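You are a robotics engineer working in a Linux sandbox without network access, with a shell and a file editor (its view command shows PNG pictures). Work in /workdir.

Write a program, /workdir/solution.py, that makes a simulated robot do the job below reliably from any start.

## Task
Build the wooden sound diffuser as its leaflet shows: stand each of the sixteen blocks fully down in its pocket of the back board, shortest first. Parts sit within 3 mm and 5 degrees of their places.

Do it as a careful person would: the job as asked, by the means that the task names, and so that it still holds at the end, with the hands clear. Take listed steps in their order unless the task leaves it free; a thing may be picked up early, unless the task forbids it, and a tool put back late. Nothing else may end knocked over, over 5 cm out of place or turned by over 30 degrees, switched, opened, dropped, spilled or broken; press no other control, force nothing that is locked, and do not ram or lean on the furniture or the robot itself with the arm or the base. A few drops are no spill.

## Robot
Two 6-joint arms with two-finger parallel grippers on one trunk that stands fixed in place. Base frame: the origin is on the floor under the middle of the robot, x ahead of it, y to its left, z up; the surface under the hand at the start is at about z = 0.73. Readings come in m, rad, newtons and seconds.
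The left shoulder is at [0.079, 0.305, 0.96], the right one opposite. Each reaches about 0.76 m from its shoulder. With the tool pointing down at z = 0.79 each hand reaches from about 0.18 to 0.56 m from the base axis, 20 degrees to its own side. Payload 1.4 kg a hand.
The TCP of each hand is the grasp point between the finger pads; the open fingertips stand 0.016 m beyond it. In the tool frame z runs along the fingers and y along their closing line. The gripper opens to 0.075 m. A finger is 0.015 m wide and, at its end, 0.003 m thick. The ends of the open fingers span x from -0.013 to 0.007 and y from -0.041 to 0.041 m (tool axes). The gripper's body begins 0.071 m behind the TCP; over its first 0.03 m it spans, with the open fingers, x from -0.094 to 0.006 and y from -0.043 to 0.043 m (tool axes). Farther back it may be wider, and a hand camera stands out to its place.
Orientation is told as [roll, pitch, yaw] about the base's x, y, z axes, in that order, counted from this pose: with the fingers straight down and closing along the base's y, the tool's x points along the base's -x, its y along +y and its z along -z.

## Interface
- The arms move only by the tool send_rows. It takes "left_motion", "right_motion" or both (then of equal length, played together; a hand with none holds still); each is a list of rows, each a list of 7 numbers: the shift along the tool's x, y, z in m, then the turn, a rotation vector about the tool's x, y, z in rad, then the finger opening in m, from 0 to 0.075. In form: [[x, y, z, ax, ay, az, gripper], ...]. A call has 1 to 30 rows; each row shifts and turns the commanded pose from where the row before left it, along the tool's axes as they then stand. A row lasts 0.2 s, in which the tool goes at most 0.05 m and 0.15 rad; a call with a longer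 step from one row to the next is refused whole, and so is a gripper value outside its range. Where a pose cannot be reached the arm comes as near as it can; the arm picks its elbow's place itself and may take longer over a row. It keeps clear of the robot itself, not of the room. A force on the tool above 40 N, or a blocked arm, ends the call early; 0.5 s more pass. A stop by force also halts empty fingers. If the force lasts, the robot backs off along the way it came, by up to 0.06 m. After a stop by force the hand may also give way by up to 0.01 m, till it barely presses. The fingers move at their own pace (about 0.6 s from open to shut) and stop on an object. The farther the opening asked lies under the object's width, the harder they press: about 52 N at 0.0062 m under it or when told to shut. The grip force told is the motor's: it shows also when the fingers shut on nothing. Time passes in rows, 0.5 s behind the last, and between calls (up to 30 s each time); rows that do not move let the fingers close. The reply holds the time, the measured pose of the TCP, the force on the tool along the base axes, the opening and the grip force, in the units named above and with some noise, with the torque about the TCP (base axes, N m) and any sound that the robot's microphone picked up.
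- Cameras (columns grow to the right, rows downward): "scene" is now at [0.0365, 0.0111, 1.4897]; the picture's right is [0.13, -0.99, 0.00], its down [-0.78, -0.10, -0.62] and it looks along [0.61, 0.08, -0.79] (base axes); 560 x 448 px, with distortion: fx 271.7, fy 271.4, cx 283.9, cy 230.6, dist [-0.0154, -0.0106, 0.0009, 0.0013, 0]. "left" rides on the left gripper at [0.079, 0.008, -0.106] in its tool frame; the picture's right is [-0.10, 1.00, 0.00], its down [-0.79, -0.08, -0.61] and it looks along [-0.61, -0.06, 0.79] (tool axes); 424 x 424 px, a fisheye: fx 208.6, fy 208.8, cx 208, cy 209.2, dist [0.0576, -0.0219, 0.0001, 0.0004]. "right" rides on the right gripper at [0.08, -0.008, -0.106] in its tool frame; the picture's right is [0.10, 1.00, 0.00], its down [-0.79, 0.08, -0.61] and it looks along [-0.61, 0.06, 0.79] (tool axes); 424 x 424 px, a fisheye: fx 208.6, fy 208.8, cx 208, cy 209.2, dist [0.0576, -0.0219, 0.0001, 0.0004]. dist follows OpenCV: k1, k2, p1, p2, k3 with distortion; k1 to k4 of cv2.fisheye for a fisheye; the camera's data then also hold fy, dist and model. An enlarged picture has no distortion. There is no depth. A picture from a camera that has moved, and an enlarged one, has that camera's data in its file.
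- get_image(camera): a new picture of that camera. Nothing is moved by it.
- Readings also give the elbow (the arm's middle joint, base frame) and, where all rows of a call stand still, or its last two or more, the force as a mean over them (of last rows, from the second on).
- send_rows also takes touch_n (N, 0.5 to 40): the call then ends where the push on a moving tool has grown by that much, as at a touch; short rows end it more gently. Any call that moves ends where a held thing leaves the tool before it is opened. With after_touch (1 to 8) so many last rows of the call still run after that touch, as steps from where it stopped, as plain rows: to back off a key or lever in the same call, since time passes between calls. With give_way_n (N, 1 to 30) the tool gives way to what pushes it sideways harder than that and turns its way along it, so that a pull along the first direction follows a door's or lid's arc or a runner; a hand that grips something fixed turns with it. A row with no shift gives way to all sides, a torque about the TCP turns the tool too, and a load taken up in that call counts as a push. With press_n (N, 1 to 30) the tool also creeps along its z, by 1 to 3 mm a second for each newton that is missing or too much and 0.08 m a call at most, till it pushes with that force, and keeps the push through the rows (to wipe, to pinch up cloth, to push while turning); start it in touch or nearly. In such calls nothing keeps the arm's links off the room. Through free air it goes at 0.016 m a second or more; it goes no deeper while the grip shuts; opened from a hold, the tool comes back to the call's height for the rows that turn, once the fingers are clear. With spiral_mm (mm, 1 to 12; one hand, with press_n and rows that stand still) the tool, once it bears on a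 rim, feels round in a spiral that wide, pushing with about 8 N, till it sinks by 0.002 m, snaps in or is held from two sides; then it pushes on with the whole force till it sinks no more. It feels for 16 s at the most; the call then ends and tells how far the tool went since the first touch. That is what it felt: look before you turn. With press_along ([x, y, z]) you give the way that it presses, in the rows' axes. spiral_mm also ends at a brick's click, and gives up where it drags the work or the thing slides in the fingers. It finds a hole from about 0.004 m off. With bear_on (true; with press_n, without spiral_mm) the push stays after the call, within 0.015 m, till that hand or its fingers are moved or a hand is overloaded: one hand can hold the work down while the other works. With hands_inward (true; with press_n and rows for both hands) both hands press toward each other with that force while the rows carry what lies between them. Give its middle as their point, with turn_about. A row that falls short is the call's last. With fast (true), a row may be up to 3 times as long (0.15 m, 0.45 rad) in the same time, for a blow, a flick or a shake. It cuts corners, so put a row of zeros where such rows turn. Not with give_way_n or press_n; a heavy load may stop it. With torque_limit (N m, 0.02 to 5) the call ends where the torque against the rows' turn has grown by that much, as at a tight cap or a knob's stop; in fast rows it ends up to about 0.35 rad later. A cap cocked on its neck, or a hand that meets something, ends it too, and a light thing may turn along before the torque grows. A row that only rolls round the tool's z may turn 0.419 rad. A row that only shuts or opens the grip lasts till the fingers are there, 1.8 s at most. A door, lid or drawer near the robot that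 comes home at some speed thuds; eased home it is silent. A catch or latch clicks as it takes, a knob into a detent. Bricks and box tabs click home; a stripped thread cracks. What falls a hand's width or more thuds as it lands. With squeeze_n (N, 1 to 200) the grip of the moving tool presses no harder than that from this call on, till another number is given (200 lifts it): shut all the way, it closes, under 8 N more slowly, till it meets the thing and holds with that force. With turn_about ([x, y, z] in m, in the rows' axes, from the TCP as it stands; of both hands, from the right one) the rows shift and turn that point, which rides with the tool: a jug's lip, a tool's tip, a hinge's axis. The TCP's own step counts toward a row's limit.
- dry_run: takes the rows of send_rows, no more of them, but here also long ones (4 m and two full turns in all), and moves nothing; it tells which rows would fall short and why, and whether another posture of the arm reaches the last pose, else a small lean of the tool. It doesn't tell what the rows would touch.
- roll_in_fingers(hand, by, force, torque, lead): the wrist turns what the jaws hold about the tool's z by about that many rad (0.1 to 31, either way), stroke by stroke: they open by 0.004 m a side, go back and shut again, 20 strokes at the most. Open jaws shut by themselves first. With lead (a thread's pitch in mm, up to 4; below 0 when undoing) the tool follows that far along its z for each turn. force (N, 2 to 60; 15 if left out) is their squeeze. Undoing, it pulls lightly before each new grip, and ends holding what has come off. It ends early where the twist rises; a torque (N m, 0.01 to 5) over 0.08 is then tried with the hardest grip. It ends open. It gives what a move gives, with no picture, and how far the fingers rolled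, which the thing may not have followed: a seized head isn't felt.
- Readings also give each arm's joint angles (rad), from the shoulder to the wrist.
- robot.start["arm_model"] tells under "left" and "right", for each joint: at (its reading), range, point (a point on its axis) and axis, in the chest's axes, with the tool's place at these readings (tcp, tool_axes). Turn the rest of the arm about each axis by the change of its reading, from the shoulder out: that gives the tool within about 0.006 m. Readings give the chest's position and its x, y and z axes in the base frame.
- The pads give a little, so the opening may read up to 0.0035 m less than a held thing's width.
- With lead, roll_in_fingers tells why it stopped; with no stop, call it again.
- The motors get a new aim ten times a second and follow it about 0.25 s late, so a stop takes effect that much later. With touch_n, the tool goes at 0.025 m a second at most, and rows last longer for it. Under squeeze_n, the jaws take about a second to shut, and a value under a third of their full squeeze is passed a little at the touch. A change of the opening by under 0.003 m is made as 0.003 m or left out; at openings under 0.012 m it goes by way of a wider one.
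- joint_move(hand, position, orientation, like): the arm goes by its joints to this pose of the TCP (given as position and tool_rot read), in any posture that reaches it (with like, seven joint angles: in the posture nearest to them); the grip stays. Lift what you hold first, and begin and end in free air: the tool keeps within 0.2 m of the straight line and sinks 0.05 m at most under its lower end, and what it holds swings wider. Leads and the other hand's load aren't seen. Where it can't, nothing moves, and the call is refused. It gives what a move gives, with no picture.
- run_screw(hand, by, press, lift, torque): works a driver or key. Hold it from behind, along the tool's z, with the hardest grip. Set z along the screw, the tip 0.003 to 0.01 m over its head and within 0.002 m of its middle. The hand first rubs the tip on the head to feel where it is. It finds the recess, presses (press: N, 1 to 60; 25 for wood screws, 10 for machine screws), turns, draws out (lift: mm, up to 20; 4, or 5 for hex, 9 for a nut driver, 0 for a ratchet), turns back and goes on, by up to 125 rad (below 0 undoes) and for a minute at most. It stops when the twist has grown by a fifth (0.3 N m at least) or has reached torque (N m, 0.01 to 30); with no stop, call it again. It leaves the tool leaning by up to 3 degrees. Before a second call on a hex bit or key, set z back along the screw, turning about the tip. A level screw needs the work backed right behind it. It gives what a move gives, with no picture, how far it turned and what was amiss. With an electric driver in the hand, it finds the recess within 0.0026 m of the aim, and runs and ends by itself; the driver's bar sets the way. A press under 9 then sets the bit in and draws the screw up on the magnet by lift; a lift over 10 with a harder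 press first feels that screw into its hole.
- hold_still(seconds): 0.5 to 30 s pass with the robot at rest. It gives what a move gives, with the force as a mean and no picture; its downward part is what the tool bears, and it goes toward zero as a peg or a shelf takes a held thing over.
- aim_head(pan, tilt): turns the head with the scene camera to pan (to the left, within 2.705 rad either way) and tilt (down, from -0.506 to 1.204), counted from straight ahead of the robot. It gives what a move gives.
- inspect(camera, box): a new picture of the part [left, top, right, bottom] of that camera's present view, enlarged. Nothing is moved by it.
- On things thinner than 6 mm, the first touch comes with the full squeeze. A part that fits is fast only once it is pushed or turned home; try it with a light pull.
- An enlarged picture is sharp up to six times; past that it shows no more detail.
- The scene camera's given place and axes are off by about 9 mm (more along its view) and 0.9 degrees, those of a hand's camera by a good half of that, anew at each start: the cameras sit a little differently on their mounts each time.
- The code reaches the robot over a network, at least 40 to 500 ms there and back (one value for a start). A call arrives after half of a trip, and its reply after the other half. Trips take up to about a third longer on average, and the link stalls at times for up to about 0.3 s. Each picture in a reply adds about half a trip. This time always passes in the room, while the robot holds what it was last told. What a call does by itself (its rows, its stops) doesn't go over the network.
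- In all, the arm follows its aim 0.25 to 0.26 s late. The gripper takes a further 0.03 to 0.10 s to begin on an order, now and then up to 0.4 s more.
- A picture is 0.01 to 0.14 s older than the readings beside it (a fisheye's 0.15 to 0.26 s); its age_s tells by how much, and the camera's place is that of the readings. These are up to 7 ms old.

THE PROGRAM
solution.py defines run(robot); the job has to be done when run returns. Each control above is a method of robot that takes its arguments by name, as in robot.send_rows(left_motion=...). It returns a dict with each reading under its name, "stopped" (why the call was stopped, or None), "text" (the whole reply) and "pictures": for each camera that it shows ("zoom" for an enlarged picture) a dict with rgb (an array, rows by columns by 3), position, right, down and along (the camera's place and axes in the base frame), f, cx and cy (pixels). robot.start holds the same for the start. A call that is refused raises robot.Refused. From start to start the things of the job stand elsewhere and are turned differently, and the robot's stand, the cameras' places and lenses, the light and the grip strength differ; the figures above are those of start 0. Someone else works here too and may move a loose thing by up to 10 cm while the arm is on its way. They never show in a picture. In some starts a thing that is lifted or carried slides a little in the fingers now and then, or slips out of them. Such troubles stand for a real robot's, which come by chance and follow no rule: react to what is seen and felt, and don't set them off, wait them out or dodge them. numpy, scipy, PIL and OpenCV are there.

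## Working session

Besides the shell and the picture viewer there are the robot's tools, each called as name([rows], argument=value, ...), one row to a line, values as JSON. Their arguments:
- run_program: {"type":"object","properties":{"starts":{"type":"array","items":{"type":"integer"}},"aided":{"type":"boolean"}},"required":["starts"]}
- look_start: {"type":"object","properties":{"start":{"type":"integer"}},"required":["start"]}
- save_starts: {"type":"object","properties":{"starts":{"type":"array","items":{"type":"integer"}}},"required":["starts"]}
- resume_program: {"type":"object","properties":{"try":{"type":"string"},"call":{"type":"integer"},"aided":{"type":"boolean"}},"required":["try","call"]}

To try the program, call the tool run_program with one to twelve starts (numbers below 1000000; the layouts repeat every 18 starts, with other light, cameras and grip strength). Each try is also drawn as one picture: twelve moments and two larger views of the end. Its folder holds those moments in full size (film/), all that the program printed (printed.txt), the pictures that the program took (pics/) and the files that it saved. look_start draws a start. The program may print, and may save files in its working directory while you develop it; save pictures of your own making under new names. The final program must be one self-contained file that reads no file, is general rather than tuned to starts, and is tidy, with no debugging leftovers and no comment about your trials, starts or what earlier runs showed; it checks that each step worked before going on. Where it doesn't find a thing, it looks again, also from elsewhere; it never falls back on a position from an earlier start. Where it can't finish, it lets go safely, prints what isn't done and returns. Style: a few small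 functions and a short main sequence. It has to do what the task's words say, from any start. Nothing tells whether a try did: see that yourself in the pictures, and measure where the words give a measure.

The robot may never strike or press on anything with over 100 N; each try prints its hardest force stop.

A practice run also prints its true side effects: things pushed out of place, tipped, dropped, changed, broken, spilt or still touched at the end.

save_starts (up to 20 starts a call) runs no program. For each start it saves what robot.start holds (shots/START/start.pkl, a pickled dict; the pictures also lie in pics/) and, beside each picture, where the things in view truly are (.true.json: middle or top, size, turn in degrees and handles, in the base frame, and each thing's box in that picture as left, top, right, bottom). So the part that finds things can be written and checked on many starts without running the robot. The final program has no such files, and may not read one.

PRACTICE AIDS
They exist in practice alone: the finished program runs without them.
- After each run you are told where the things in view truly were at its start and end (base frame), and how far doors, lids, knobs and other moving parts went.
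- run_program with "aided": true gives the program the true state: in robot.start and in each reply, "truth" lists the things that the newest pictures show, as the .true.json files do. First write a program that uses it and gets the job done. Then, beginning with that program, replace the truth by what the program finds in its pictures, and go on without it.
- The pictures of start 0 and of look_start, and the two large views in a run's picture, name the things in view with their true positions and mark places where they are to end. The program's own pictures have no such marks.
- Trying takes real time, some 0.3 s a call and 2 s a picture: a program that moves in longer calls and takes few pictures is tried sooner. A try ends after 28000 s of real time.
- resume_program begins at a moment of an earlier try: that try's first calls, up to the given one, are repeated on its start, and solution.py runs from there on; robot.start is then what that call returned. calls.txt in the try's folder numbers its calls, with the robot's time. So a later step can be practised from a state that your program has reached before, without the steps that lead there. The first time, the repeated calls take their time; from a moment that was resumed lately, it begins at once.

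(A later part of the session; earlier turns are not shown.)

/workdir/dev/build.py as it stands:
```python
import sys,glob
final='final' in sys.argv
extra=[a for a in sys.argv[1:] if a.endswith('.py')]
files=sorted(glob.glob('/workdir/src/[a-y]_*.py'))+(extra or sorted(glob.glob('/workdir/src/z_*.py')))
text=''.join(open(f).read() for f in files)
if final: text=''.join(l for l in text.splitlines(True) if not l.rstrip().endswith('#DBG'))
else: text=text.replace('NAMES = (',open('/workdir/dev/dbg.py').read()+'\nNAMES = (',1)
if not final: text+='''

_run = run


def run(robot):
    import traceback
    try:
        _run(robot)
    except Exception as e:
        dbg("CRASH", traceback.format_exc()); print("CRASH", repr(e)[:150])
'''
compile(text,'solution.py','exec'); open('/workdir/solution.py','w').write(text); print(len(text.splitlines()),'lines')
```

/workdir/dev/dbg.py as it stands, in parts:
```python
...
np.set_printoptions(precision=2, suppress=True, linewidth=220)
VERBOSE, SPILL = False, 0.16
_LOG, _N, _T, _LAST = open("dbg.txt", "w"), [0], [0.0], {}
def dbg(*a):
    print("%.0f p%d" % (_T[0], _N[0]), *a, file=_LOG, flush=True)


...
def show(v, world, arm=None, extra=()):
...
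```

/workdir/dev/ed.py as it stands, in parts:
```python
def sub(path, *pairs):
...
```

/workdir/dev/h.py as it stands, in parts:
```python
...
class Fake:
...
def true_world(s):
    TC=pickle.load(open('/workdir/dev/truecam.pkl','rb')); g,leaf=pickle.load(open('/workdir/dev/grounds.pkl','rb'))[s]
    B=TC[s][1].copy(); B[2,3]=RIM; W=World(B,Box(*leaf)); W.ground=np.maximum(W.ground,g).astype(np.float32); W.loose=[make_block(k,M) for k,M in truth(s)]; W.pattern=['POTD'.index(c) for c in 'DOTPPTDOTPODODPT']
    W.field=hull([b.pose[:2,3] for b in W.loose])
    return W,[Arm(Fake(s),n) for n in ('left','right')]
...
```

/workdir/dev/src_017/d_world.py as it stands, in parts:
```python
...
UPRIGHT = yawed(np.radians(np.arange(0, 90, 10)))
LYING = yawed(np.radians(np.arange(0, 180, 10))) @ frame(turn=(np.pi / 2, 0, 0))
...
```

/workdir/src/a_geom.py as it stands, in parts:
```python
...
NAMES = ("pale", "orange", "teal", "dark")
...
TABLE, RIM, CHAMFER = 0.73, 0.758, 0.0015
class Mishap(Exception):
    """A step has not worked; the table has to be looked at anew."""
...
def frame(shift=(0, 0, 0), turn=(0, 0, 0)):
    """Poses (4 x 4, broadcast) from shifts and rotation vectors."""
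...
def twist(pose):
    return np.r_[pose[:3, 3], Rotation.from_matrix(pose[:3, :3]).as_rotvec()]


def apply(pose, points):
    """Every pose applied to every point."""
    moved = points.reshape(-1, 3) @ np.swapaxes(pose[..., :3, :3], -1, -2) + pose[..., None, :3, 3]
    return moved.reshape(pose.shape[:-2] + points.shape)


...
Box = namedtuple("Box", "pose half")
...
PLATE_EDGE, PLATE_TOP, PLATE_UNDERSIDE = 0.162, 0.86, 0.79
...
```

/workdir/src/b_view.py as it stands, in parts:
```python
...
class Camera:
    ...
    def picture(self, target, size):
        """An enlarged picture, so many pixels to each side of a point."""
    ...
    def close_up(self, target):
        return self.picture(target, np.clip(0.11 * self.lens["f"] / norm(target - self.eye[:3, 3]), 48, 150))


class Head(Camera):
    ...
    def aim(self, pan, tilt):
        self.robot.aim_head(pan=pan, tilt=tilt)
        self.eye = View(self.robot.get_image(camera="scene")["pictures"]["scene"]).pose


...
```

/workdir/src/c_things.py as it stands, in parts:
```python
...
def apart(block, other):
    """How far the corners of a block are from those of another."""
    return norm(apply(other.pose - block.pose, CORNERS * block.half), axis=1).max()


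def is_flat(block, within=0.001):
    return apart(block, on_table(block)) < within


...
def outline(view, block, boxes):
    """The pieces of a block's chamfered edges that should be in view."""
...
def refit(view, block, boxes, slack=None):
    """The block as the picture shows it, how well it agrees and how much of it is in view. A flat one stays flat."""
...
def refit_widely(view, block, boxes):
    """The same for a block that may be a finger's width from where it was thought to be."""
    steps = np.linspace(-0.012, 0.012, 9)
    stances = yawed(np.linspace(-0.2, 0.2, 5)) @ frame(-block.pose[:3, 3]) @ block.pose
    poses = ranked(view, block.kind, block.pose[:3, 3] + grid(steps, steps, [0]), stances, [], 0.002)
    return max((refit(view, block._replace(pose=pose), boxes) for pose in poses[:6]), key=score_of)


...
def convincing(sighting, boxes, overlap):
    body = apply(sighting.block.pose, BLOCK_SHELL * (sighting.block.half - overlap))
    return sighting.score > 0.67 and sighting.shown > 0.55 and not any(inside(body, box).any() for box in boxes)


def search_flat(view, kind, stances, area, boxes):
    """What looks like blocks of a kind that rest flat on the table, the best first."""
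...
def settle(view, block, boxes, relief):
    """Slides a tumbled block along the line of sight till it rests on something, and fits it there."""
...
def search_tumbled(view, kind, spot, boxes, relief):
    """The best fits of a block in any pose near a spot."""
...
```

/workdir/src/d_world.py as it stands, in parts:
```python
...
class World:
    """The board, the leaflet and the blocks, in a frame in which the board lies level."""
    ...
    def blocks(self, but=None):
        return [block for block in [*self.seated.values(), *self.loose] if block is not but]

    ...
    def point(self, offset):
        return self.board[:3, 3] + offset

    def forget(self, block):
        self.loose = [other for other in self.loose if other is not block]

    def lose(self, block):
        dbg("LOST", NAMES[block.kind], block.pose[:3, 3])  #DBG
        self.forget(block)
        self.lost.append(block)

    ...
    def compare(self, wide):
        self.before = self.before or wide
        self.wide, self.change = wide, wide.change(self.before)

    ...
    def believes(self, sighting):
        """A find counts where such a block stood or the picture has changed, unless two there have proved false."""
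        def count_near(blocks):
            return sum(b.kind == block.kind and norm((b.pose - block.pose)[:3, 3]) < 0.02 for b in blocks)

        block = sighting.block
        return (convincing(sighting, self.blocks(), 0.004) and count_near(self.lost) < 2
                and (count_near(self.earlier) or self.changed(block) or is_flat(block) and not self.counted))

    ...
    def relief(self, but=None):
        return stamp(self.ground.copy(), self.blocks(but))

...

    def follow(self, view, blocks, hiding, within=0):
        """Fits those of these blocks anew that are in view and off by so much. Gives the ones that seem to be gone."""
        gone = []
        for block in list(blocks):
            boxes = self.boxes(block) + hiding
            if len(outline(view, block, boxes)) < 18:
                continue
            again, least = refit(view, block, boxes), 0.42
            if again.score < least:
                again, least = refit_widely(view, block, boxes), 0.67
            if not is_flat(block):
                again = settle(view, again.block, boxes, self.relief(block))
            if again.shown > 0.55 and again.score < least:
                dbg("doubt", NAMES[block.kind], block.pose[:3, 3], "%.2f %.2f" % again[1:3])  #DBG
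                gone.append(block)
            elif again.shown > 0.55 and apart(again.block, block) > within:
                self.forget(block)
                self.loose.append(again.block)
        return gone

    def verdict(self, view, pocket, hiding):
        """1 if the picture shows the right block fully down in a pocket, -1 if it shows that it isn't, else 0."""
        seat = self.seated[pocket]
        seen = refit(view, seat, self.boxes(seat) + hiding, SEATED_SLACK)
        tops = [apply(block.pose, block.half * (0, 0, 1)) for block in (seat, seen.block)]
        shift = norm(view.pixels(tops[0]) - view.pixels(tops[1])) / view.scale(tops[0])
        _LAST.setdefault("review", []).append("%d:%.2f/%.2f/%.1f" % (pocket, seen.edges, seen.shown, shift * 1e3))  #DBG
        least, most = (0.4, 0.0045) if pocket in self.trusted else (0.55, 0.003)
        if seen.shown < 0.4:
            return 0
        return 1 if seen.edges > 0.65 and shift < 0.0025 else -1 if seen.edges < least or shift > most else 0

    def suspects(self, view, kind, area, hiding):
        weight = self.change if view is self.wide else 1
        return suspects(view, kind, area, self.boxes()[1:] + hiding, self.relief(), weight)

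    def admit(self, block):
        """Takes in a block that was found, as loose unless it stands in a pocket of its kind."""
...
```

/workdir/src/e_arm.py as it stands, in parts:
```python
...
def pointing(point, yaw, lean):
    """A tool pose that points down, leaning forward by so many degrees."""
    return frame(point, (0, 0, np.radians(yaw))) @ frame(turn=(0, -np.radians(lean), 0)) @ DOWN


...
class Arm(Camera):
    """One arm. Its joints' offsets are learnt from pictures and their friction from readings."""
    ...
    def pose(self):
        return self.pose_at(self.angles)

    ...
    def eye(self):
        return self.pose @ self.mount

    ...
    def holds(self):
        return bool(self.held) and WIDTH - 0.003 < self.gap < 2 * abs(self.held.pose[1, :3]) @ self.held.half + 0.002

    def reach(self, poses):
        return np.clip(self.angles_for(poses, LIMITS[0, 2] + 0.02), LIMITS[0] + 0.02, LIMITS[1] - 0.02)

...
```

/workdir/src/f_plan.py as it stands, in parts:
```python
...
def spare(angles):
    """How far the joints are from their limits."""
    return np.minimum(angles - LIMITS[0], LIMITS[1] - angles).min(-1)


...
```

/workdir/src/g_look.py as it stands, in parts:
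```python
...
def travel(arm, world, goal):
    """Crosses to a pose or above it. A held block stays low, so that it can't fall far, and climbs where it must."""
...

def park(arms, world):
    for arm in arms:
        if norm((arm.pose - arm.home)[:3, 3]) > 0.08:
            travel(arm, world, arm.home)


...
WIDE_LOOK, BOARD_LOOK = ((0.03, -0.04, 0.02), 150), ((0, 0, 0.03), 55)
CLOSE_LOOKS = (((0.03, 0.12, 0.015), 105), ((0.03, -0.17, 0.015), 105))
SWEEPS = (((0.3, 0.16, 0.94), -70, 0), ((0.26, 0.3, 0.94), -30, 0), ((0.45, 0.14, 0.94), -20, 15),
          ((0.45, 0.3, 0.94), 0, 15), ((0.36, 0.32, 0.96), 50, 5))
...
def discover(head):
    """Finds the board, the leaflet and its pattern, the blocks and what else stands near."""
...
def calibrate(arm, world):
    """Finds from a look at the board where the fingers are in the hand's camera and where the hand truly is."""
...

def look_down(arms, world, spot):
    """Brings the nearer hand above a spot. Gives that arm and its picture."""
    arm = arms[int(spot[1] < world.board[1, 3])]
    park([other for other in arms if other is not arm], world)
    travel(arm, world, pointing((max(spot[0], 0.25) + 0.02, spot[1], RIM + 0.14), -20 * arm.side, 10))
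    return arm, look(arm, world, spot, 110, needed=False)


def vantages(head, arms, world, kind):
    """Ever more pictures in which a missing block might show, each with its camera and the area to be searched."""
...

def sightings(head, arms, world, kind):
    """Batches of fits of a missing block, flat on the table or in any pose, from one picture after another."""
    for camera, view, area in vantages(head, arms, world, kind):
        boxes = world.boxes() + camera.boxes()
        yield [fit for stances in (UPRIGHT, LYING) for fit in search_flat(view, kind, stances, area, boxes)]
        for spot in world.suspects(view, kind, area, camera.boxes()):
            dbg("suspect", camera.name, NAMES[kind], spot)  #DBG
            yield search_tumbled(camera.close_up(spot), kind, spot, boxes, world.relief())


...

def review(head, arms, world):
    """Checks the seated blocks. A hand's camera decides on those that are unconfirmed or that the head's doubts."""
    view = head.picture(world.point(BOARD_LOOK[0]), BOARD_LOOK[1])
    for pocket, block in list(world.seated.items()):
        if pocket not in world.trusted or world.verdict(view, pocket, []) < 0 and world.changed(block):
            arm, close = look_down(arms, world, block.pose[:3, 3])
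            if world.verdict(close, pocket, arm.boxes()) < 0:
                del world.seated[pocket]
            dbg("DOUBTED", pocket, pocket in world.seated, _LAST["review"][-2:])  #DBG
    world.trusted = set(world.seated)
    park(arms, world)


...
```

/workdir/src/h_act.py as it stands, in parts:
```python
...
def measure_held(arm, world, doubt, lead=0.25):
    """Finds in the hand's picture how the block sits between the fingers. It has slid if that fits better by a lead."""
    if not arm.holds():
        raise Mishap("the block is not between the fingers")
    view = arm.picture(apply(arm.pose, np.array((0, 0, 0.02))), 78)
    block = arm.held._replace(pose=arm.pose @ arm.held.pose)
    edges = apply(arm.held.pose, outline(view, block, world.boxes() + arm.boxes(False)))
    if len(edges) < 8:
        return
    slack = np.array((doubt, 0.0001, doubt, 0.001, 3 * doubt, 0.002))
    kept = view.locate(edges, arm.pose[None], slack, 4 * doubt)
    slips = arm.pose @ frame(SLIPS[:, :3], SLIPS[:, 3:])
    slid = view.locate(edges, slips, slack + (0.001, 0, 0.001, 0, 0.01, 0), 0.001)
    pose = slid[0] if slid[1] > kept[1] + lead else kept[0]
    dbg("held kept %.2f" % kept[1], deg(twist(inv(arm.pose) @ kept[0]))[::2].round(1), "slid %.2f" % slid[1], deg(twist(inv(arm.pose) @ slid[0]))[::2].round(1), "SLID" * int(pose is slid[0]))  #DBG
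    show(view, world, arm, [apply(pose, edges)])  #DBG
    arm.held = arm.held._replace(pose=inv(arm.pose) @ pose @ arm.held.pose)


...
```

View /workdir/dev/z.png

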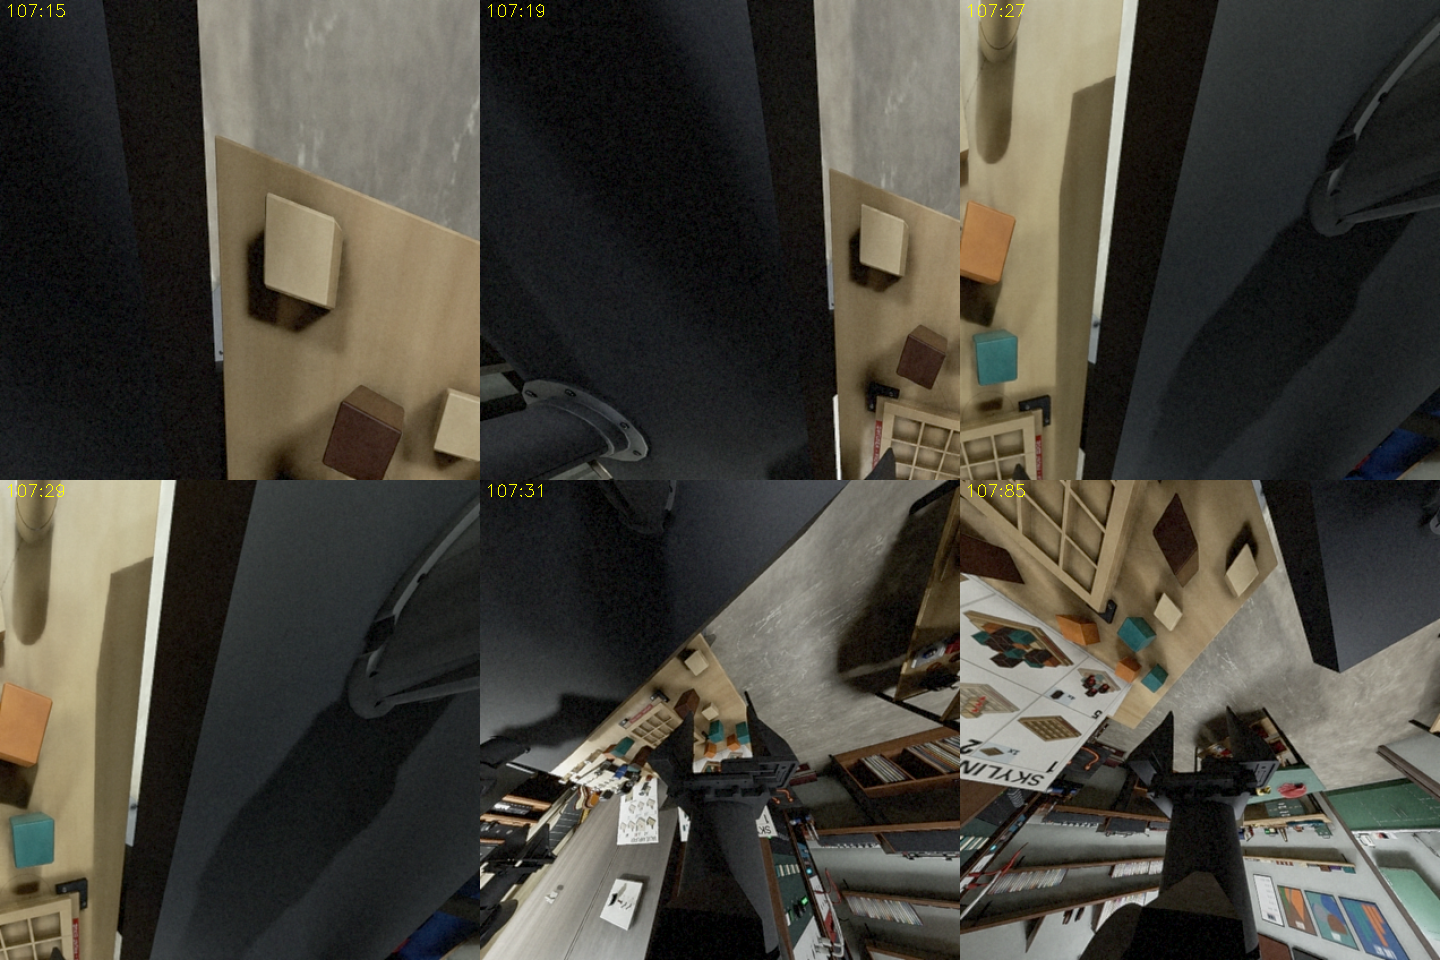

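```bash
cd /workdir/dev; cat ed.py; cp -r ../src src_025; cat > e2.py <<'EOF'
from ed import sub
sub('d_world.py',
 (('    def follow(self, view, blocks, hiding, within=0):','    def verdict('),
'''    def refind(self, view, block, hiding):
        """A loose block as a picture shows it, and whether it is still there."""
        boxes = self.boxes(block) + hiding
        again, least = refit(view, block, boxes), 0.42
        if again.score < least:
            again, least = refit_widely(view, block, boxes), 0.67
        if not is_flat(block):
            again = settle(view, again.block, boxes, self.relief(block))
        return again, again.score >= least

    def follow(self, view, blocks, hiding, within=0):
        """Fits those of these blocks anew that are in view and off by so much. Gives the ones that seem to be gone."""
        gone = []
        for block in [block for block in blocks if len(outline(view, block, self.boxes(block) + hiding)) >= 18]:
            again, there = self.refind(view, block, hiding)
            if again.shown > 0.55 and not there:
                dbg("doubt", NAMES[block.kind], block.pose[:3, 3], "%.2f %.2f" % again[1:3])  #DBG
                gone.append(block)
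            elif again.shown > 0.55 and apart(again.block, block) > within:
                self.forget(block)
                self.loose.append(again.block)
        return gone

'''),
 ('unless two there have proved false','unless three there have proved false'),
 ('count_near(self.lost) < 2','count_near(self.lost) < 3'))
sub('g_look.py',
 ('def look_down(arms, world, spot):','def look_down(arms, world, spot, yaw=-20):'),
 ('RIM + 0.14), -20 * arm.side, 10))','RIM + 0.14), yaw * arm.side, 10))'),
 (('def sightings(','def review('),
'''def sightings(world, kind, camera, view, area):
    """What a picture shows of a missing block, flat on the table or in any pose, the best fit first."""
    boxes = world.boxes() + camera.boxes()
    fits = [fit for stances in (UPRIGHT, LYING) for fit in search_flat(view, kind, stances, area, boxes)]
    for spot in world.suspects(view, kind, area, camera.boxes()):
        if not any(world.believes(fit) and fit.score > SURE for fit in fits):
            fits += sorted(search_tumbled(camera.close_up(spot), kind, spot, boxes, world.relief()), key=score_of)[-2:]
    dbg("  fits", camera.name, sorted([(round(float(f.score), 2), bool(world.believes(f))) for f in fits])[-6:])  #DBG
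    return sorted(filter(world.believes, fits), key=score_of, reverse=True)


def second_look(arms, world, block):
    """A find as a hand's camera shows it from another side, where a chance likeness falls apart."""
    arm, _ = look_down(arms, world, block.pose[:3, 3], 25)
    view = arm.close_up(block.pose[:3, 3])
    again = world.refind(view, block, arm.boxes())[0]
    dbg("SECOND", block.pose[:3, 3], block.pose[2, :3], "%.2f %.2f" % again[1:3], "moved %.0f" % (1e3 * apart(block, again.block)), world.believes(again))  #DBG
    show(view, world, arm, [apply(again.block.pose, outline(view, again.block, []))])  #DBG
    _LAST["second"] = (view.n, view.pose, view.rgb.mean(), arm.gains, [tuple(b) for b in world.boxes() + arm.boxes()], tuple(block), tuple(again.block))  #DBG
    return again


def seek(head, arms, world, kind):
    """Looks for a missing block from one place after another. Tells if it has found it."""
    for camera, view, area in vantages(head, arms, world, kind):
        for fit in sightings(world, kind, camera, view, area)[:2]:
            if camera is not head or fit.score < SURE:
                fit = second_look(arms, world, fit.block)
            if world.believes(fit):
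                world.admit(fit.block)
                return True
    return False


'''),
 ('SWEEPS = (','SURE = 0.8  # a fit that is beyond doubt\nSWEEPS = ('),
 ('''                pass
''','''                park(arms, world)
        park(arms, world)
'''))
sub('h_act.py',('''    if not arm.holds():
        raise Mishap("the fingers do not hold the block")''','''    if not arm.holds():
        world.lose(block)
        raise Mishap("the fingers do not hold the block")'''))
EOF
python e2.py; sed -i 's/SPILL = False, 0.16/SPILL = False, 0.0/' dbg.py
cat > z_ex9.py <<'EOF'

from_main = None
def prepare(head, arms):
    for arm in arms:
        arm.follow(arm.reach(arm.home)[None], 0.15)
    head.aim(0, 1.0)
    world = discover(head)
    for arm in arms:
        calibrate(arm, world)
    return world


def run(robot):
    head, arms = Head(robot), [Arm(robot, name) for name in ("left", "right")]
    world = prepare(head, arms)
    world.compare(head.picture(world.point(WIDE_LOOK[0]), WIDE_LOOK[1]))
    pales = sorted([b for b in world.loose if b.kind == 0], key=lambda b: b.pose[1, 3])
    hidden = [pales[0], pales[-1]]
    for b in hidden:
        world.forget(b)
    world.believes = lambda fit: convincing(fit, world.blocks(), 0.004)
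    del world.believes
    World.believes = lambda self, fit: convincing(fit, self.blocks(), 0.004)
    global SURE
    SURE = 2
    log, count = [], 0
    for camera, view, area in vantages(head, arms, world, 0):
        count += 1
        if count % 2 == 0 and count < 9:
            continue
        fits = sightings(world, 0, camera, view, area)
        off = lambda f: min(norm((f.block.pose - b.pose)[:3, 3]) for b in hidden)
        true, false = [f for f in fits if off(f) < 0.012], [f for f in fits if off(f) >= 0.012]
        for fit in true[:1] + false[:2]:
            try:
                again = second_look(arms, world, fit.block)
            except (Mishap, robot.Refused) as e:
                dbg("MISHAP", e); continue
            dbg("RESULT", camera.name, "off %.0f -> %.0f" % (1e3 * off(fit), 1e3 * off(again)), "%.2f -> %.2f/%.2f" % (fit.score, again.score, again.shown), fit.block.pose[:3, 3], is_flat(fit.block))
            log.append((_LAST["second"], off(fit), off(again), fit.score, again.score))
            pickle.dump(log, open("second.pkl", "wb"))
    park(arms, world)
EOF
python build.py z_ex9.py; python - <<'EOF'
from h import *
class Sim(Arm):
    def follow(s,corners,speed,rest=2): s.angles=np.array(corners)[-1]
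W,_=true_world(17); arms=[Sim(Fake(17),n) for n in ('left','right')]
for yaw in (-20,25):
  print('yaw',yaw)
  for x in (.15,.25,.35,.45,.55,.65,.72):
    o=[]
    for y in (-.5,-.4,-.3,-.2,-.1,0,.1,.2,.3,.4):
        a=arms[int(y<W.board[1,3])]; a.angles=a.reach(a.home); g=pointing((max(x,.25)+.02,y,RIM+.14),yaw*a.side,10)
        try: travel(a,W,g); t=twist(inv(g)@a.pose); o.append('%3d/%2d%s'%(norm(t[:3])*1e3,np.degrees(norm(t[3:])),'b' if not (lambda v:v)(((lambda e,s:e[0]+np.clip((e[2]-PLATE_TOP)/(e[2]-s[2]),0,1)*(s[0]-e[0])>PLATE_EDGE)(a.eye[:3,3],np.array((max(x,.18),y,.745))))) else ' '))
        except Mishap: o.append('  ---  ')
    print(x,' '.join(o))
EOF
```

```text
def sub(path, *pairs):
    path='/workdir/src/'+path if '/' not in path else path
    s=open(path).read()
    for a,b in pairs:
        if isinstance(a,tuple):
            i=s.index(a[0]); j=s.index(a[1],i+1) if a[1] else len(s); s=s[:i]+b+s[j:]
        else:
            assert s.count(a)==1,(path,a,s.count(a)); s=s.replace(a,b)
    open(path,'w').write(s)
1631 lines
yaw -20
0.15   0/ 0    0/ 0    0/ 0    0/ 0    0/ 0    0/ 0    0/ 0    0/ 0    0/ 0    0/ 0 
0.25   0/ 0    0/ 0    0/ 0    0/ 0    0/ 0    0/ 0    0/ 0    0/ 0    0/ 0    0/ 0 
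0.35   0/ 0    4/ 0    0/ 0    0/ 0    0/ 0    0/ 0    0/ 0    0/ 0    0/ 0    0/ 0 
0.45   0/ 0    3/ 0    0/ 0    0/ 0    0/ 0   16/ 0    0/ 0    0/ 0    0/ 0    0/ 0 
0.55  54/ 0   29/ 0   18/ 0   27/ 0   53/ 0   95/ 0   53/ 0   27/ 0   18/ 0   27/ 0 
0.65 152/ 0  128/ 0  113/ 0  127/ 0  144/ 0  181/ 0  144/ 0  121/ 0  113/ 0  123/ 0 
0.72 219/ 0  198/ 0  186/ 0  198/ 0  213/ 0  244/ 0  210/ 0  192/ 0  181/ 0  191/ 0 
yaw 25
0.15   0/ 0    0/ 0    0/ 0    0/ 0    0/ 0    0/ 0    0/ 0    0/ 0    0/ 0    0/ 0 
0.25   0/ 0    0/ 0    0/ 0    0/ 0    0/ 0    0/ 0    0/ 0    0/ 0    0/ 0    0/ 0 
0.35   0/ 0    4/ 0    0/ 0    0/ 0    0/ 0    0/ 0    0/ 0    0/ 0    0/ 0    0/ 0 
0.45   0/ 0    0/ 0    0/ 0    0/ 0    0/ 0   15/ 0    0/ 0    0/ 0    0/ 0    0/ 0 
0.55  54/ 0   27/ 0   19/ 0   27/ 0   53/ 0   95/ 0   53/ 0   27/ 0   18/ 0   27/ 0 
0.65 152/ 0  127/ 0  124/ 0  129/ 0  144/ 0  180/ 0  144/ 0  120/ 0  114/ 0  120/ 0 
0.72 219/ 0  196/ 0  195/ 0  200/ 0  214/ 0  243/ 0  213/ 0  188/ 0  187/ 0  189/ 0 
```

```bash
cd /workdir/dev; cat > e2.py <<'EOF'
from ed import sub
sub('g_look.py',
 ('''    travel(arm, world, pointing((max(spot[0], 0.25) + 0.02, spot[1], RIM + 0.14), yaw * arm.side, 10))
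''','''    aim = pointing((max(spot[0], 0.25) + 0.045, spot[1], RIM), yaw * arm.side, np.interp(spot[0], (0.4, 0.6), (10, 45)))
    travel(arm, world, aim @ frame((0, 0, -0.14)))
'''))
EOF
python e2.py; python build.py z_ex9.py; python - <<'EOF'
from h import *
class Sim(Arm):
    def follow(s,corners,speed,rest=2): s.angles=np.array(corners)[-1]
W,_=true_world(17); arms=[Sim(Fake(17),n) for n in ('left','right')]
W.leaflet=Box(frame((2,0,0)),W.leaflet.half); W.ground[:]=TABLE
for yaw in (-20,25):
  print('yaw',yaw)
  for x in (.15,.25,.35,.45,.55,.65,.72):
    o=[]
    for y in (-.5,-.4,-.3,-.2,-.1,0,.1,.2,.3,.4):
        a=arms[int(y<W.board[1,3])]; a.angles=a.reach(a.home); g=pointing((max(x,.25)+.045,y,RIM),yaw*a.side,np.interp(x,(.4,.6),(10,45)))@frame((0,0,-.14))
        try: travel(a,W,g); t=twist(inv(g)@a.pose); o.append('%3d/%2d %.2f'%(norm(t[:3])*1e3,np.degrees(norm(t[3:])),spare(a.angles)))
        except Mishap: o.append('  ---  ')
    print(x,' '.join(o))
EOF
```

```text
1632 lines
yaw -20
0.15   0/ 0 0.61   0/ 0 0.66   0/ 0 0.69   0/ 0 0.71   0/ 0 0.70   0/ 0 0.61   0/ 0 0.70   0/ 0 0.71   0/ 0 0.69   0/ 0 0.66
0.25   0/ 0 0.61   0/ 0 0.66   0/ 0 0.69   0/ 0 0.71   0/ 0 0.70   0/ 0 0.61   0/ 0 0.70   0/ 0 0.71   0/ 0 0.69   0/ 0 0.66
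0.35   0/ 0 0.55   0/ 0 0.64   0/ 0 0.68   0/ 0 0.68   0/ 0 0.63   0/ 0 0.49   0/ 0 0.63   0/ 0 0.68   0/ 0 0.68   0/ 0 0.64
0.45   0/ 0 0.58   0/ 0 0.72   0/ 0 0.80   0/ 0 0.81   0/ 0 0.76   0/ 0 0.53   0/ 0 0.76   0/ 0 0.81   0/ 0 0.80   0/ 0 0.72
0.55   0/ 0 0.71   0/ 0 1.03   0/ 0 1.19   0/ 0 1.20   0/ 0 1.08   0/ 0 0.81   0/ 0 1.08   0/ 0 1.20   0/ 0 1.19   0/ 0 1.03
0.65   9/ 0 0.32   9/ 0 0.73   9/ 0 0.92   9/ 0 0.95   9/ 0 0.85   9/ 0 0.57   9/ 0 0.85   9/ 0 0.95   9/ 0 0.92   9/ 0 0.73
0.72  38/ 0 0.02   9/ 0 0.09   9/ 0 0.39   9/ 0 0.44   9/ 0 0.29  17/ 0 0.02   9/ 0 0.29   9/ 0 0.44   9/ 0 0.39   9/ 0 0.09
yaw 25
0.15   0/ 0 0.71   0/ 0 0.71   0/ 0 0.68   0/ 0 0.65   0/ 0 0.60   0/ 0 0.47   0/ 0 0.60   0/ 0 0.65   0/ 0 0.68   0/ 0 0.71
0.25   0/ 0 0.71   0/ 0 0.71   0/ 0 0.68   0/ 0 0.65   0/ 0 0.60   0/ 0 0.47   0/ 0 0.60   0/ 0 0.65   0/ 0 0.68   0/ 0 0.71
0.35   0/ 0 0.63   0/ 0 0.68   0/ 0 0.68   0/ 0 0.63   0/ 0 0.53   0/ 0 0.35   0/ 0 0.53   0/ 0 0.63   0/ 0 0.68   0/ 0 0.68
0.45   0/ 0 0.76   0/ 0 0.80   0/ 0 0.78   0/ 0 0.69   0/ 0 0.54   0/ 0 0.07   0/ 0 0.54   0/ 0 0.69   0/ 0 0.78   0/ 0 0.80
0.55   0/ 0 1.08   0/ 0 1.18   0/ 0 1.14   0/ 0 0.96   0/ 0 0.60  14/ 0 0.02   0/ 0 0.60   0/ 0 0.96   0/ 0 1.14   0/ 0 1.18
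0.65   9/ 0 0.83   9/ 0 0.91   9/ 0 0.85   9/ 0 0.62   9/ 0 0.09  60/ 0 0.02   9/ 0 0.09   9/ 0 0.62   9/ 0 0.85   9/ 0 0.91
0.72   9/ 0 0.25   9/ 0 0.37   9/ 0 0.28  13/ 0 0.02  54/ 0 0.02 112/ 0 0.02  54/ 0 0.02  13/ 0 0.02   9/ 0 0.28   9/ 0 0.37
```

```bash
cd /workdir/dev; sed -i 's/np.interp(spot\[0\], (0.4, 0.6), (10, 45))/np.interp(spot[0], (0.45, 0.62), (10, 45))/' ../src/g_look.py; python build.py z_ex9.py; python -m pyflakes ../solution.py 2>&1 | head
```

```text
1632 lines
python3.13: No module named pyflakes
```

run_program(starts=[107,76,78,81,84,87], aided=true)

```text
start 107: the program ran to its end; ended at 206 s after 144 calls; force stops 0; side effects: none; picture: runs/027_start107/film.png
truly, at the start (base frame, m): pale diffuser block middle [0.409, -0.206, 0.745], turned -84.0 degrees; pale diffuser block middle [0.329, 0.153, 0.745], turned -179.0 degrees; pale diffuser block middle [0.199, 0.214, 0.745], turned 0.0 degrees; pale diffuser block middle [0.49, -0.33, 0.745], turned 74.0 degrees; orange diffuser block middle [0.483, 0.036, 0.755], turned -155.0 degrees; orange diffuser block middle [0.255, -0.321, 0.755], turned 63.0 degrees; orange diffuser block middle [0.491, -0.26, 0.755], turned -137.0 degrees; orange diffuser block middle [0.493, 0.143, 0.755], turned 96.0 degrees; teal diffuser block middle [0.397, 0.13, 0.765], turned -98.0 degrees; teal diffuser block middle [0.356, -0.294, 0.765], turned 34.0 degrees; teal diffuser block middle [0.26, -0.235, 0.765], turned -5.0 degrees; teal diffuser block middle [0.456, 0.204, 0.765], turned -7.0 degrees; dark diffuser block middle [0.338, -0.216, 0.775], turned -96.0 degrees; dark diffuser block middle [0.483, -0.092, 0.775], turned 120.0 degrees; dark diffuser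 block middle [0.259, 0.134, 0.775], turned 170.0 degrees; dark diffuser block middle [0.483, -0.163, 0.775], turned -65.0 degrees
truly, at the end (base frame, m): pale diffuser block middle [0.409, -0.206, 0.745], turned -84.0 degrees; pale diffuser block middle [0.329, 0.153, 0.745], turned -179.0 degrees; pale diffuser block middle [0.199, 0.214, 0.745], turned 0.0 degrees; pale diffuser block middle [0.49, -0.33, 0.745], turned 74.0 degrees; orange diffuser block middle [0.483, 0.036, 0.755], turned -155.0 degrees; orange diffuser block middle [0.255, -0.321, 0.755], turned 63.0 degrees; orange diffuser block middle [0.491, -0.26, 0.755], turned -137.0 degrees; orange diffuser block middle [0.493, 0.143, 0.755], turned 96.0 degrees; teal diffuser block middle [0.397, 0.13, 0.765], turned -98.0 degrees; teal diffuser block middle [0.356, -0.294, 0.765], turned 34.0 degrees; teal diffuser block middle [0.26, -0.235, 0.765], turned -5.0 degrees; teal diffuser block middle [0.456, 0.204, 0.765], turned -7.0 degrees; dark diffuser block middle [0.338, -0.216, 0.775], turned -96.0 degrees; dark diffuser block middle [0.483, -0.092, 0.775], turned 120.0 degrees; dark diffuser block middle [0.259, 0.134, 0.775], turned 170.0 degrees; dark diffuser block middle [0.483, -0.163, 0.775], turned -65.0 degrees

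start 76: the program ran to its end; ended at 190 s after 127 calls; force stops 0; side effects: none; picture: runs/027_start76/film.png
truly, at the start (base frame, m): pale diffuser block middle [0.344, -0.193, 0.745], turned -12.0 degrees; pale diffuser block middle [0.474, 0.177, 0.745], turned 137.0 degrees; pale diffuser block middle [0.315, 0.114, 0.745], turned -38.0 degrees; pale diffuser block middle [0.476, -0.212, 0.745], turned -31.0 degrees; orange diffuser block middle [0.383, 0.12, 0.755], turned -91.0 degrees; orange diffuser block middle [0.182, -0.228, 0.755], turned -156.0 degrees; orange diffuser block middle [0.184, -0.373, 0.755], turned 0.0 degrees; orange diffuser block middle [0.488, 0.01, 0.755], turned -90.0 degrees; teal diffuser block middle [0.477, -0.085, 0.765], turned 156.0 degrees; teal diffuser block middle [0.504, -0.301, 0.765], turned 82.0 degrees; teal diffuser block middle [0.253, -0.207, 0.765], turned -138.0 degrees; teal diffuser block middle [0.477, 0.094, 0.765], turned 132.0 degrees; dark diffuser block middle [0.248, -0.331, 0.775], turned 111.0 degrees; dark diffuser block middle [0.387, 0.185, 0.775], turned -88.0 degrees; dark diffuser block middle [0.234, 0.143, 0.775], turned -19.0 degrees; dark diffuser block middle [0.411, -0.265, 0.775], turned -179.0 degrees
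truly, at the end (base frame, m): pale diffuser block middle [0.344, -0.193, 0.745], turned -12.0 degrees; pale diffuser block middle [0.474, 0.177, 0.745], turned 137.0 degrees; pale diffuser block middle [0.315, 0.114, 0.745], turned -38.0 degrees; pale diffuser block middle [0.476, -0.212, 0.745], turned -31.0 degrees; orange diffuser block middle [0.383, 0.12, 0.755], turned -91.0 degrees; orange diffuser block middle [0.182, -0.228, 0.755], turned -156.0 degrees; orange diffuser block middle [0.184, -0.373, 0.755], turned 0.0 degrees; orange diffuser block middle [0.488, 0.01, 0.755], turned -90.0 degrees; teal diffuser block middle [0.477, -0.085, 0.765], turned 156.0 degrees; teal diffuser block middle [0.504, -0.301, 0.765], turned 82.0 degrees; teal diffuser block middle [0.253, -0.207, 0.765], turned -138.0 degrees; teal diffuser block middle [0.477, 0.094, 0.765], turned 132.0 degrees; dark diffuser block middle [0.248, -0.331, 0.775], turned 111.0 degrees; dark diffuser block middle [0.387, 0.185, 0.775], turned -88.0 degrees; dark diffuser block middle [0.234, 0.143, 0.775], turned -19.0 degrees; dark diffuser block middle [0.411, -0.265, 0.775], turned -179.0 degrees

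start 78: the program ran to its end; ended at 225 s after 138 calls; force stops 0; side effects: none; picture: runs/027_start78/film.png
truly, at the start (base frame, m): pale diffuser block middle [0.45, -0.273, 0.745], turned -147.0 degrees; pale diffuser block middle [0.469, 0.2, 0.745], turned -80.0 degrees; pale diffuser block middle [0.283, 0.118, 0.745], turned 66.0 degrees; pale diffuser block middle [0.372, -0.305, 0.745], turned -65.0 degrees; orange diffuser block middle [0.307, 0.186, 0.755], turned 5.0 degrees; orange diffuser block middle [0.358, -0.208, 0.755], turned -90.0 degrees; orange diffuser block middle [0.241, -0.206, 0.755], turned 5.0 degrees; orange diffuser block middle [0.501, 0.12, 0.755], turned -126.0 degrees; teal diffuser block middle [0.537, 0.203, 0.765], turned 98.0 degrees; teal diffuser block middle [0.226, -0.295, 0.765], turned -60.0 degrees; teal diffuser block middle [0.297, -0.277, 0.765], turned 112.0 degrees; teal diffuser block middle [0.52, 0.002, 0.765], turned 22.0 degrees; dark diffuser block middle [0.465, -0.193, 0.775], turned 111.0 degrees; dark diffuser block middle [0.378, 0.193, 0.775], turned 26.0 degrees; dark diffuser block middle [0.428, 0.129, 0.775], turned 171.0 degrees; dark diffuser block middle [0.529, -0.275, 0.775], turned 56.0 degrees
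truly, at the end (base frame, m): pale diffuser block middle [0.45, -0.273, 0.745], turned -147.0 degrees; pale diffuser block middle [0.469, 0.2, 0.745], turned -80.0 degrees; pale diffuser block middle [0.283, 0.118, 0.745], turned 66.0 degrees; pale diffuser block middle [0.372, -0.305, 0.745], turned -65.0 degrees; orange diffuser block middle [0.307, 0.186, 0.755], turned 5.0 degrees; orange diffuser block middle [0.358, -0.208, 0.755], turned -90.0 degrees; orange diffuser block middle [0.241, -0.206, 0.755], turned 5.0 degrees; orange diffuser block middle [0.501, 0.12, 0.755], turned -126.0 degrees; teal diffuser block middle [0.537, 0.203, 0.765], turned 98.0 degrees; teal diffuser block middle [0.226, -0.295, 0.765], turned -60.0 degrees; teal diffuser block middle [0.297, -0.277, 0.765], turned 112.0 degrees; teal diffuser block middle [0.52, 0.002, 0.765], turned 22.0 degrees; dark diffuser block middle [0.465, -0.193, 0.775], turned 111.0 degrees; dark diffuser block middle [0.378, 0.193, 0.775], turned 26.0 degrees; dark diffuser block middle [0.428, 0.129, 0.775], turned 171.0 degrees; dark diffuser block middle [0.529, -0.275, 0.775], turned 56.0 degrees

start 81: the program ran to its end; ended at 236 s after 138 calls; force stops 0; side effects: none; picture: runs/027_start81/film.png
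truly, at the start (base frame, m): pale diffuser block middle [0.629, -0.182, 0.745], turned 57.0 degrees; pale diffuser block middle [0.425, 0.113, 0.745], turned -79.0 degrees; pale diffuser block middle [0.336, 0.185, 0.745], turned 86.0 degrees; pale diffuser block middle [0.638, -0.107, 0.745], turned 40.0 degrees; orange diffuser block middle [0.318, 0.121, 0.755], turned 52.0 degrees; orange diffuser block middle [0.481, -0.291, 0.755], turned 84.0 degrees; orange diffuser block middle [0.542, -0.217, 0.755], turned -128.0 degrees; orange diffuser block middle [0.614, -0.021, 0.755], turned 3.0 degrees; teal diffuser block middle [0.487, 0.112, 0.765], turned -99.0 degrees; teal diffuser block middle [0.399, -0.216, 0.765], turned -173.0 degrees; teal diffuser block middle [0.4, -0.287, 0.765], turned -49.0 degrees; teal diffuser block middle [0.618, 0.071, 0.765], turned -172.0 degrees; dark diffuser block middle [0.466, -0.204, 0.775], turned -102.0 degrees; dark diffuser block middle [0.535, 0.202, 0.775], turned 13.0 degrees; dark diffuser block middle [0.405, 0.193, 0.775], turned 100.0 degrees; dark diffuser block middle [0.612, -0.305, 0.775], turned 87.0 degrees
truly, at the end (base frame, m): pale diffuser block middle [0.629, -0.182, 0.745], turned 57.0 degrees; pale diffuser block middle [0.425, 0.113, 0.745], turned -79.0 degrees; pale diffuser block middle [0.336, 0.185, 0.745], turned 86.0 degrees; pale diffuser block middle [0.638, -0.107, 0.745], turned 40.0 degrees; orange diffuser block middle [0.318, 0.121, 0.755], turned 52.0 degrees; orange diffuser block middle [0.481, -0.291, 0.755], turned 84.0 degrees; orange diffuser block middle [0.542, -0.217, 0.755], turned -128.0 degrees; orange diffuser block middle [0.614, -0.021, 0.755], turned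 3.0 degrees; teal diffuser block middle [0.487, 0.112, 0.765], turned -99.0 degrees; teal diffuser block middle [0.399, -0.216, 0.765], turned -173.0 degrees; teal diffuser block middle [0.4, -0.287, 0.765], turned -49.0 degrees; teal diffuser block middle [0.618, 0.071, 0.765], turned -172.0 degrees; dark diffuser block middle [0.466, -0.204, 0.775], turned -102.0 degrees; dark diffuser block middle [0.535, 0.202, 0.775], turned 13.0 degrees; dark diffuser block middle [0.405, 0.193, 0.775], turned 100.0 degrees; dark diffuser block middle [0.612, -0.305, 0.775], turned 87.0 degrees

start 84: the program ran to its end; ended at 242 s after 130 calls; force stops 0; side effects: none; picture: runs/027_start84/film.png
truly, at the start (base frame, m): pale diffuser block middle [0.382, -0.229, 0.745], turned 117.0 degrees; pale diffuser block middle [0.371, 0.2, 0.745], turned -89.0 degrees; pale diffuser block middle [0.243, 0.207, 0.745], turned 42.0 degrees; pale diffuser block middle [0.535, -0.147, 0.745], turned 142.0 degrees; orange diffuser block middle [0.498, 0.121, 0.755], turned -72.0 degrees; orange diffuser block middle [0.249, -0.312, 0.755], turned 46.0 degrees; orange diffuser block middle [0.521, -0.32, 0.755], turned 95.0 degrees; orange diffuser block middle [0.536, 0.02, 0.755], turned 65.0 degrees; teal diffuser block middle [0.518, 0.206, 0.765], turned 30.0 degrees; teal diffuser block middle [0.256, -0.215, 0.765], turned 102.0 degrees; teal diffuser block middle [0.399, -0.33, 0.765], turned -108.0 degrees; teal diffuser block middle [0.387, 0.139, 0.765], turned 92.0 degrees; dark diffuser block middle [0.494, -0.252, 0.775], turned -173.0 degrees; dark diffuser block middle [0.324, 0.123, 0.775], turned -103.0 degrees; dark diffuser block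 middle [0.228, 0.13, 0.775], turned -91.0 degrees; dark diffuser block middle [0.544, -0.052, 0.775], turned -82.0 degrees
truly, at the end (base frame, m): pale diffuser block middle [0.382, -0.229, 0.745], turned 117.0 degrees; pale diffuser block middle [0.371, 0.2, 0.745], turned -89.0 degrees; pale diffuser block middle [0.243, 0.207, 0.745], turned 42.0 degrees; pale diffuser block middle [0.535, -0.147, 0.745], turned 142.0 degrees; orange diffuser block middle [0.498, 0.121, 0.755], turned -72.0 degrees; orange diffuser block middle [0.249, -0.312, 0.755], turned 46.0 degrees; orange diffuser block middle [0.521, -0.32, 0.755], turned 95.0 degrees; orange diffuser block middle [0.536, 0.02, 0.755], turned 65.0 degrees; teal diffuser block middle [0.518, 0.206, 0.765], turned 30.0 degrees; teal diffuser block middle [0.256, -0.215, 0.765], turned 102.0 degrees; teal diffuser block middle [0.399, -0.33, 0.765], turned -108.0 degrees; teal diffuser block middle [0.387, 0.139, 0.765], turned 92.0 degrees; dark diffuser block middle [0.494, -0.252, 0.775], turned -173.0 degrees; dark diffuser block middle [0.324, 0.123, 0.775], turned -103.0 degrees; dark diffuser block middle [0.228, 0.13, 0.775], turned -91.0 degrees; dark diffuser block middle [0.544, -0.052, 0.775], turned -82.0 degrees

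start 87: the program ran to its end; ended at 183 s after 126 calls; force stops 0; side effects: none; picture: runs/027_start87/film.png
truly, at the start (base frame, m): pale diffuser block middle [0.352, -0.144, 0.745], turned -82.0 degrees; pale diffuser block middle [0.359, 0.25, 0.745], turned -34.0 degrees; pale diffuser block middle [0.284, 0.226, 0.745], turned 117.0 degrees; pale diffuser block middle [0.233, -0.171, 0.745], turned 3.0 degrees; orange diffuser block middle [0.49, 0.244, 0.755], turned 33.0 degrees; orange diffuser block middle [0.386, -0.233, 0.755], turned 136.0 degrees; orange diffuser block middle [0.189, -0.258, 0.755], turned -10.0 degrees; orange diffuser block middle [0.473, 0.004, 0.755], turned 140.0 degrees; teal diffuser block middle [0.412, 0.169, 0.765], turned -30.0 degrees; teal diffuser block middle [0.491, -0.108, 0.765], turned 155.0 degrees; teal diffuser block middle [0.29, -0.227, 0.765], turned 87.0 degrees; teal diffuser block middle [0.491, 0.126, 0.765], turned 155.0 degrees; dark diffuser block middle [0.48, -0.188, 0.775], turned 49.0 degrees; dark diffuser block middle [0.333, 0.156, 0.775], turned 133.0 degrees; dark diffuser block middle [0.197, 0.182, 0.775], turned -25.0 degrees; dark diffuser block middle [0.482, -0.276, 0.775], turned 142.0 degrees
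truly, at the end (base frame, m): pale diffuser block middle [0.352, -0.144, 0.745], turned -82.0 degrees; pale diffuser block middle [0.359, 0.25, 0.745], turned -34.0 degrees; pale diffuser block middle [0.284, 0.226, 0.745], turned 117.0 degrees; pale diffuser block middle [0.233, -0.171, 0.745], turned 3.0 degrees; orange diffuser block middle [0.49, 0.244, 0.755], turned 33.0 degrees; orange diffuser block middle [0.386, -0.233, 0.755], turned 136.0 degrees; orange diffuser block middle [0.189, -0.258, 0.755], turned -10.0 degrees; orange diffuser block middle [0.473, 0.004, 0.755], turned 140.0 degrees; teal diffuser block middle [0.412, 0.169, 0.765], turned -30.0 degrees; teal diffuser block middle [0.491, -0.108, 0.765], turned 155.0 degrees; teal diffuser block middle [0.29, -0.227, 0.765], turned 87.0 degrees; teal diffuser block middle [0.491, 0.126, 0.765], turned 155.0 degrees; dark diffuser block middle [0.48, -0.188, 0.775], turned 49.0 degrees; dark diffuser block middle [0.333, 0.156, 0.775], turned 133.0 degrees; dark diffuser block middle [0.197, 0.182, 0.775], turned -25.0 degrees; dark diffuser block middle [0.482, -0.276, 0.775], turned 142.0 degrees
```

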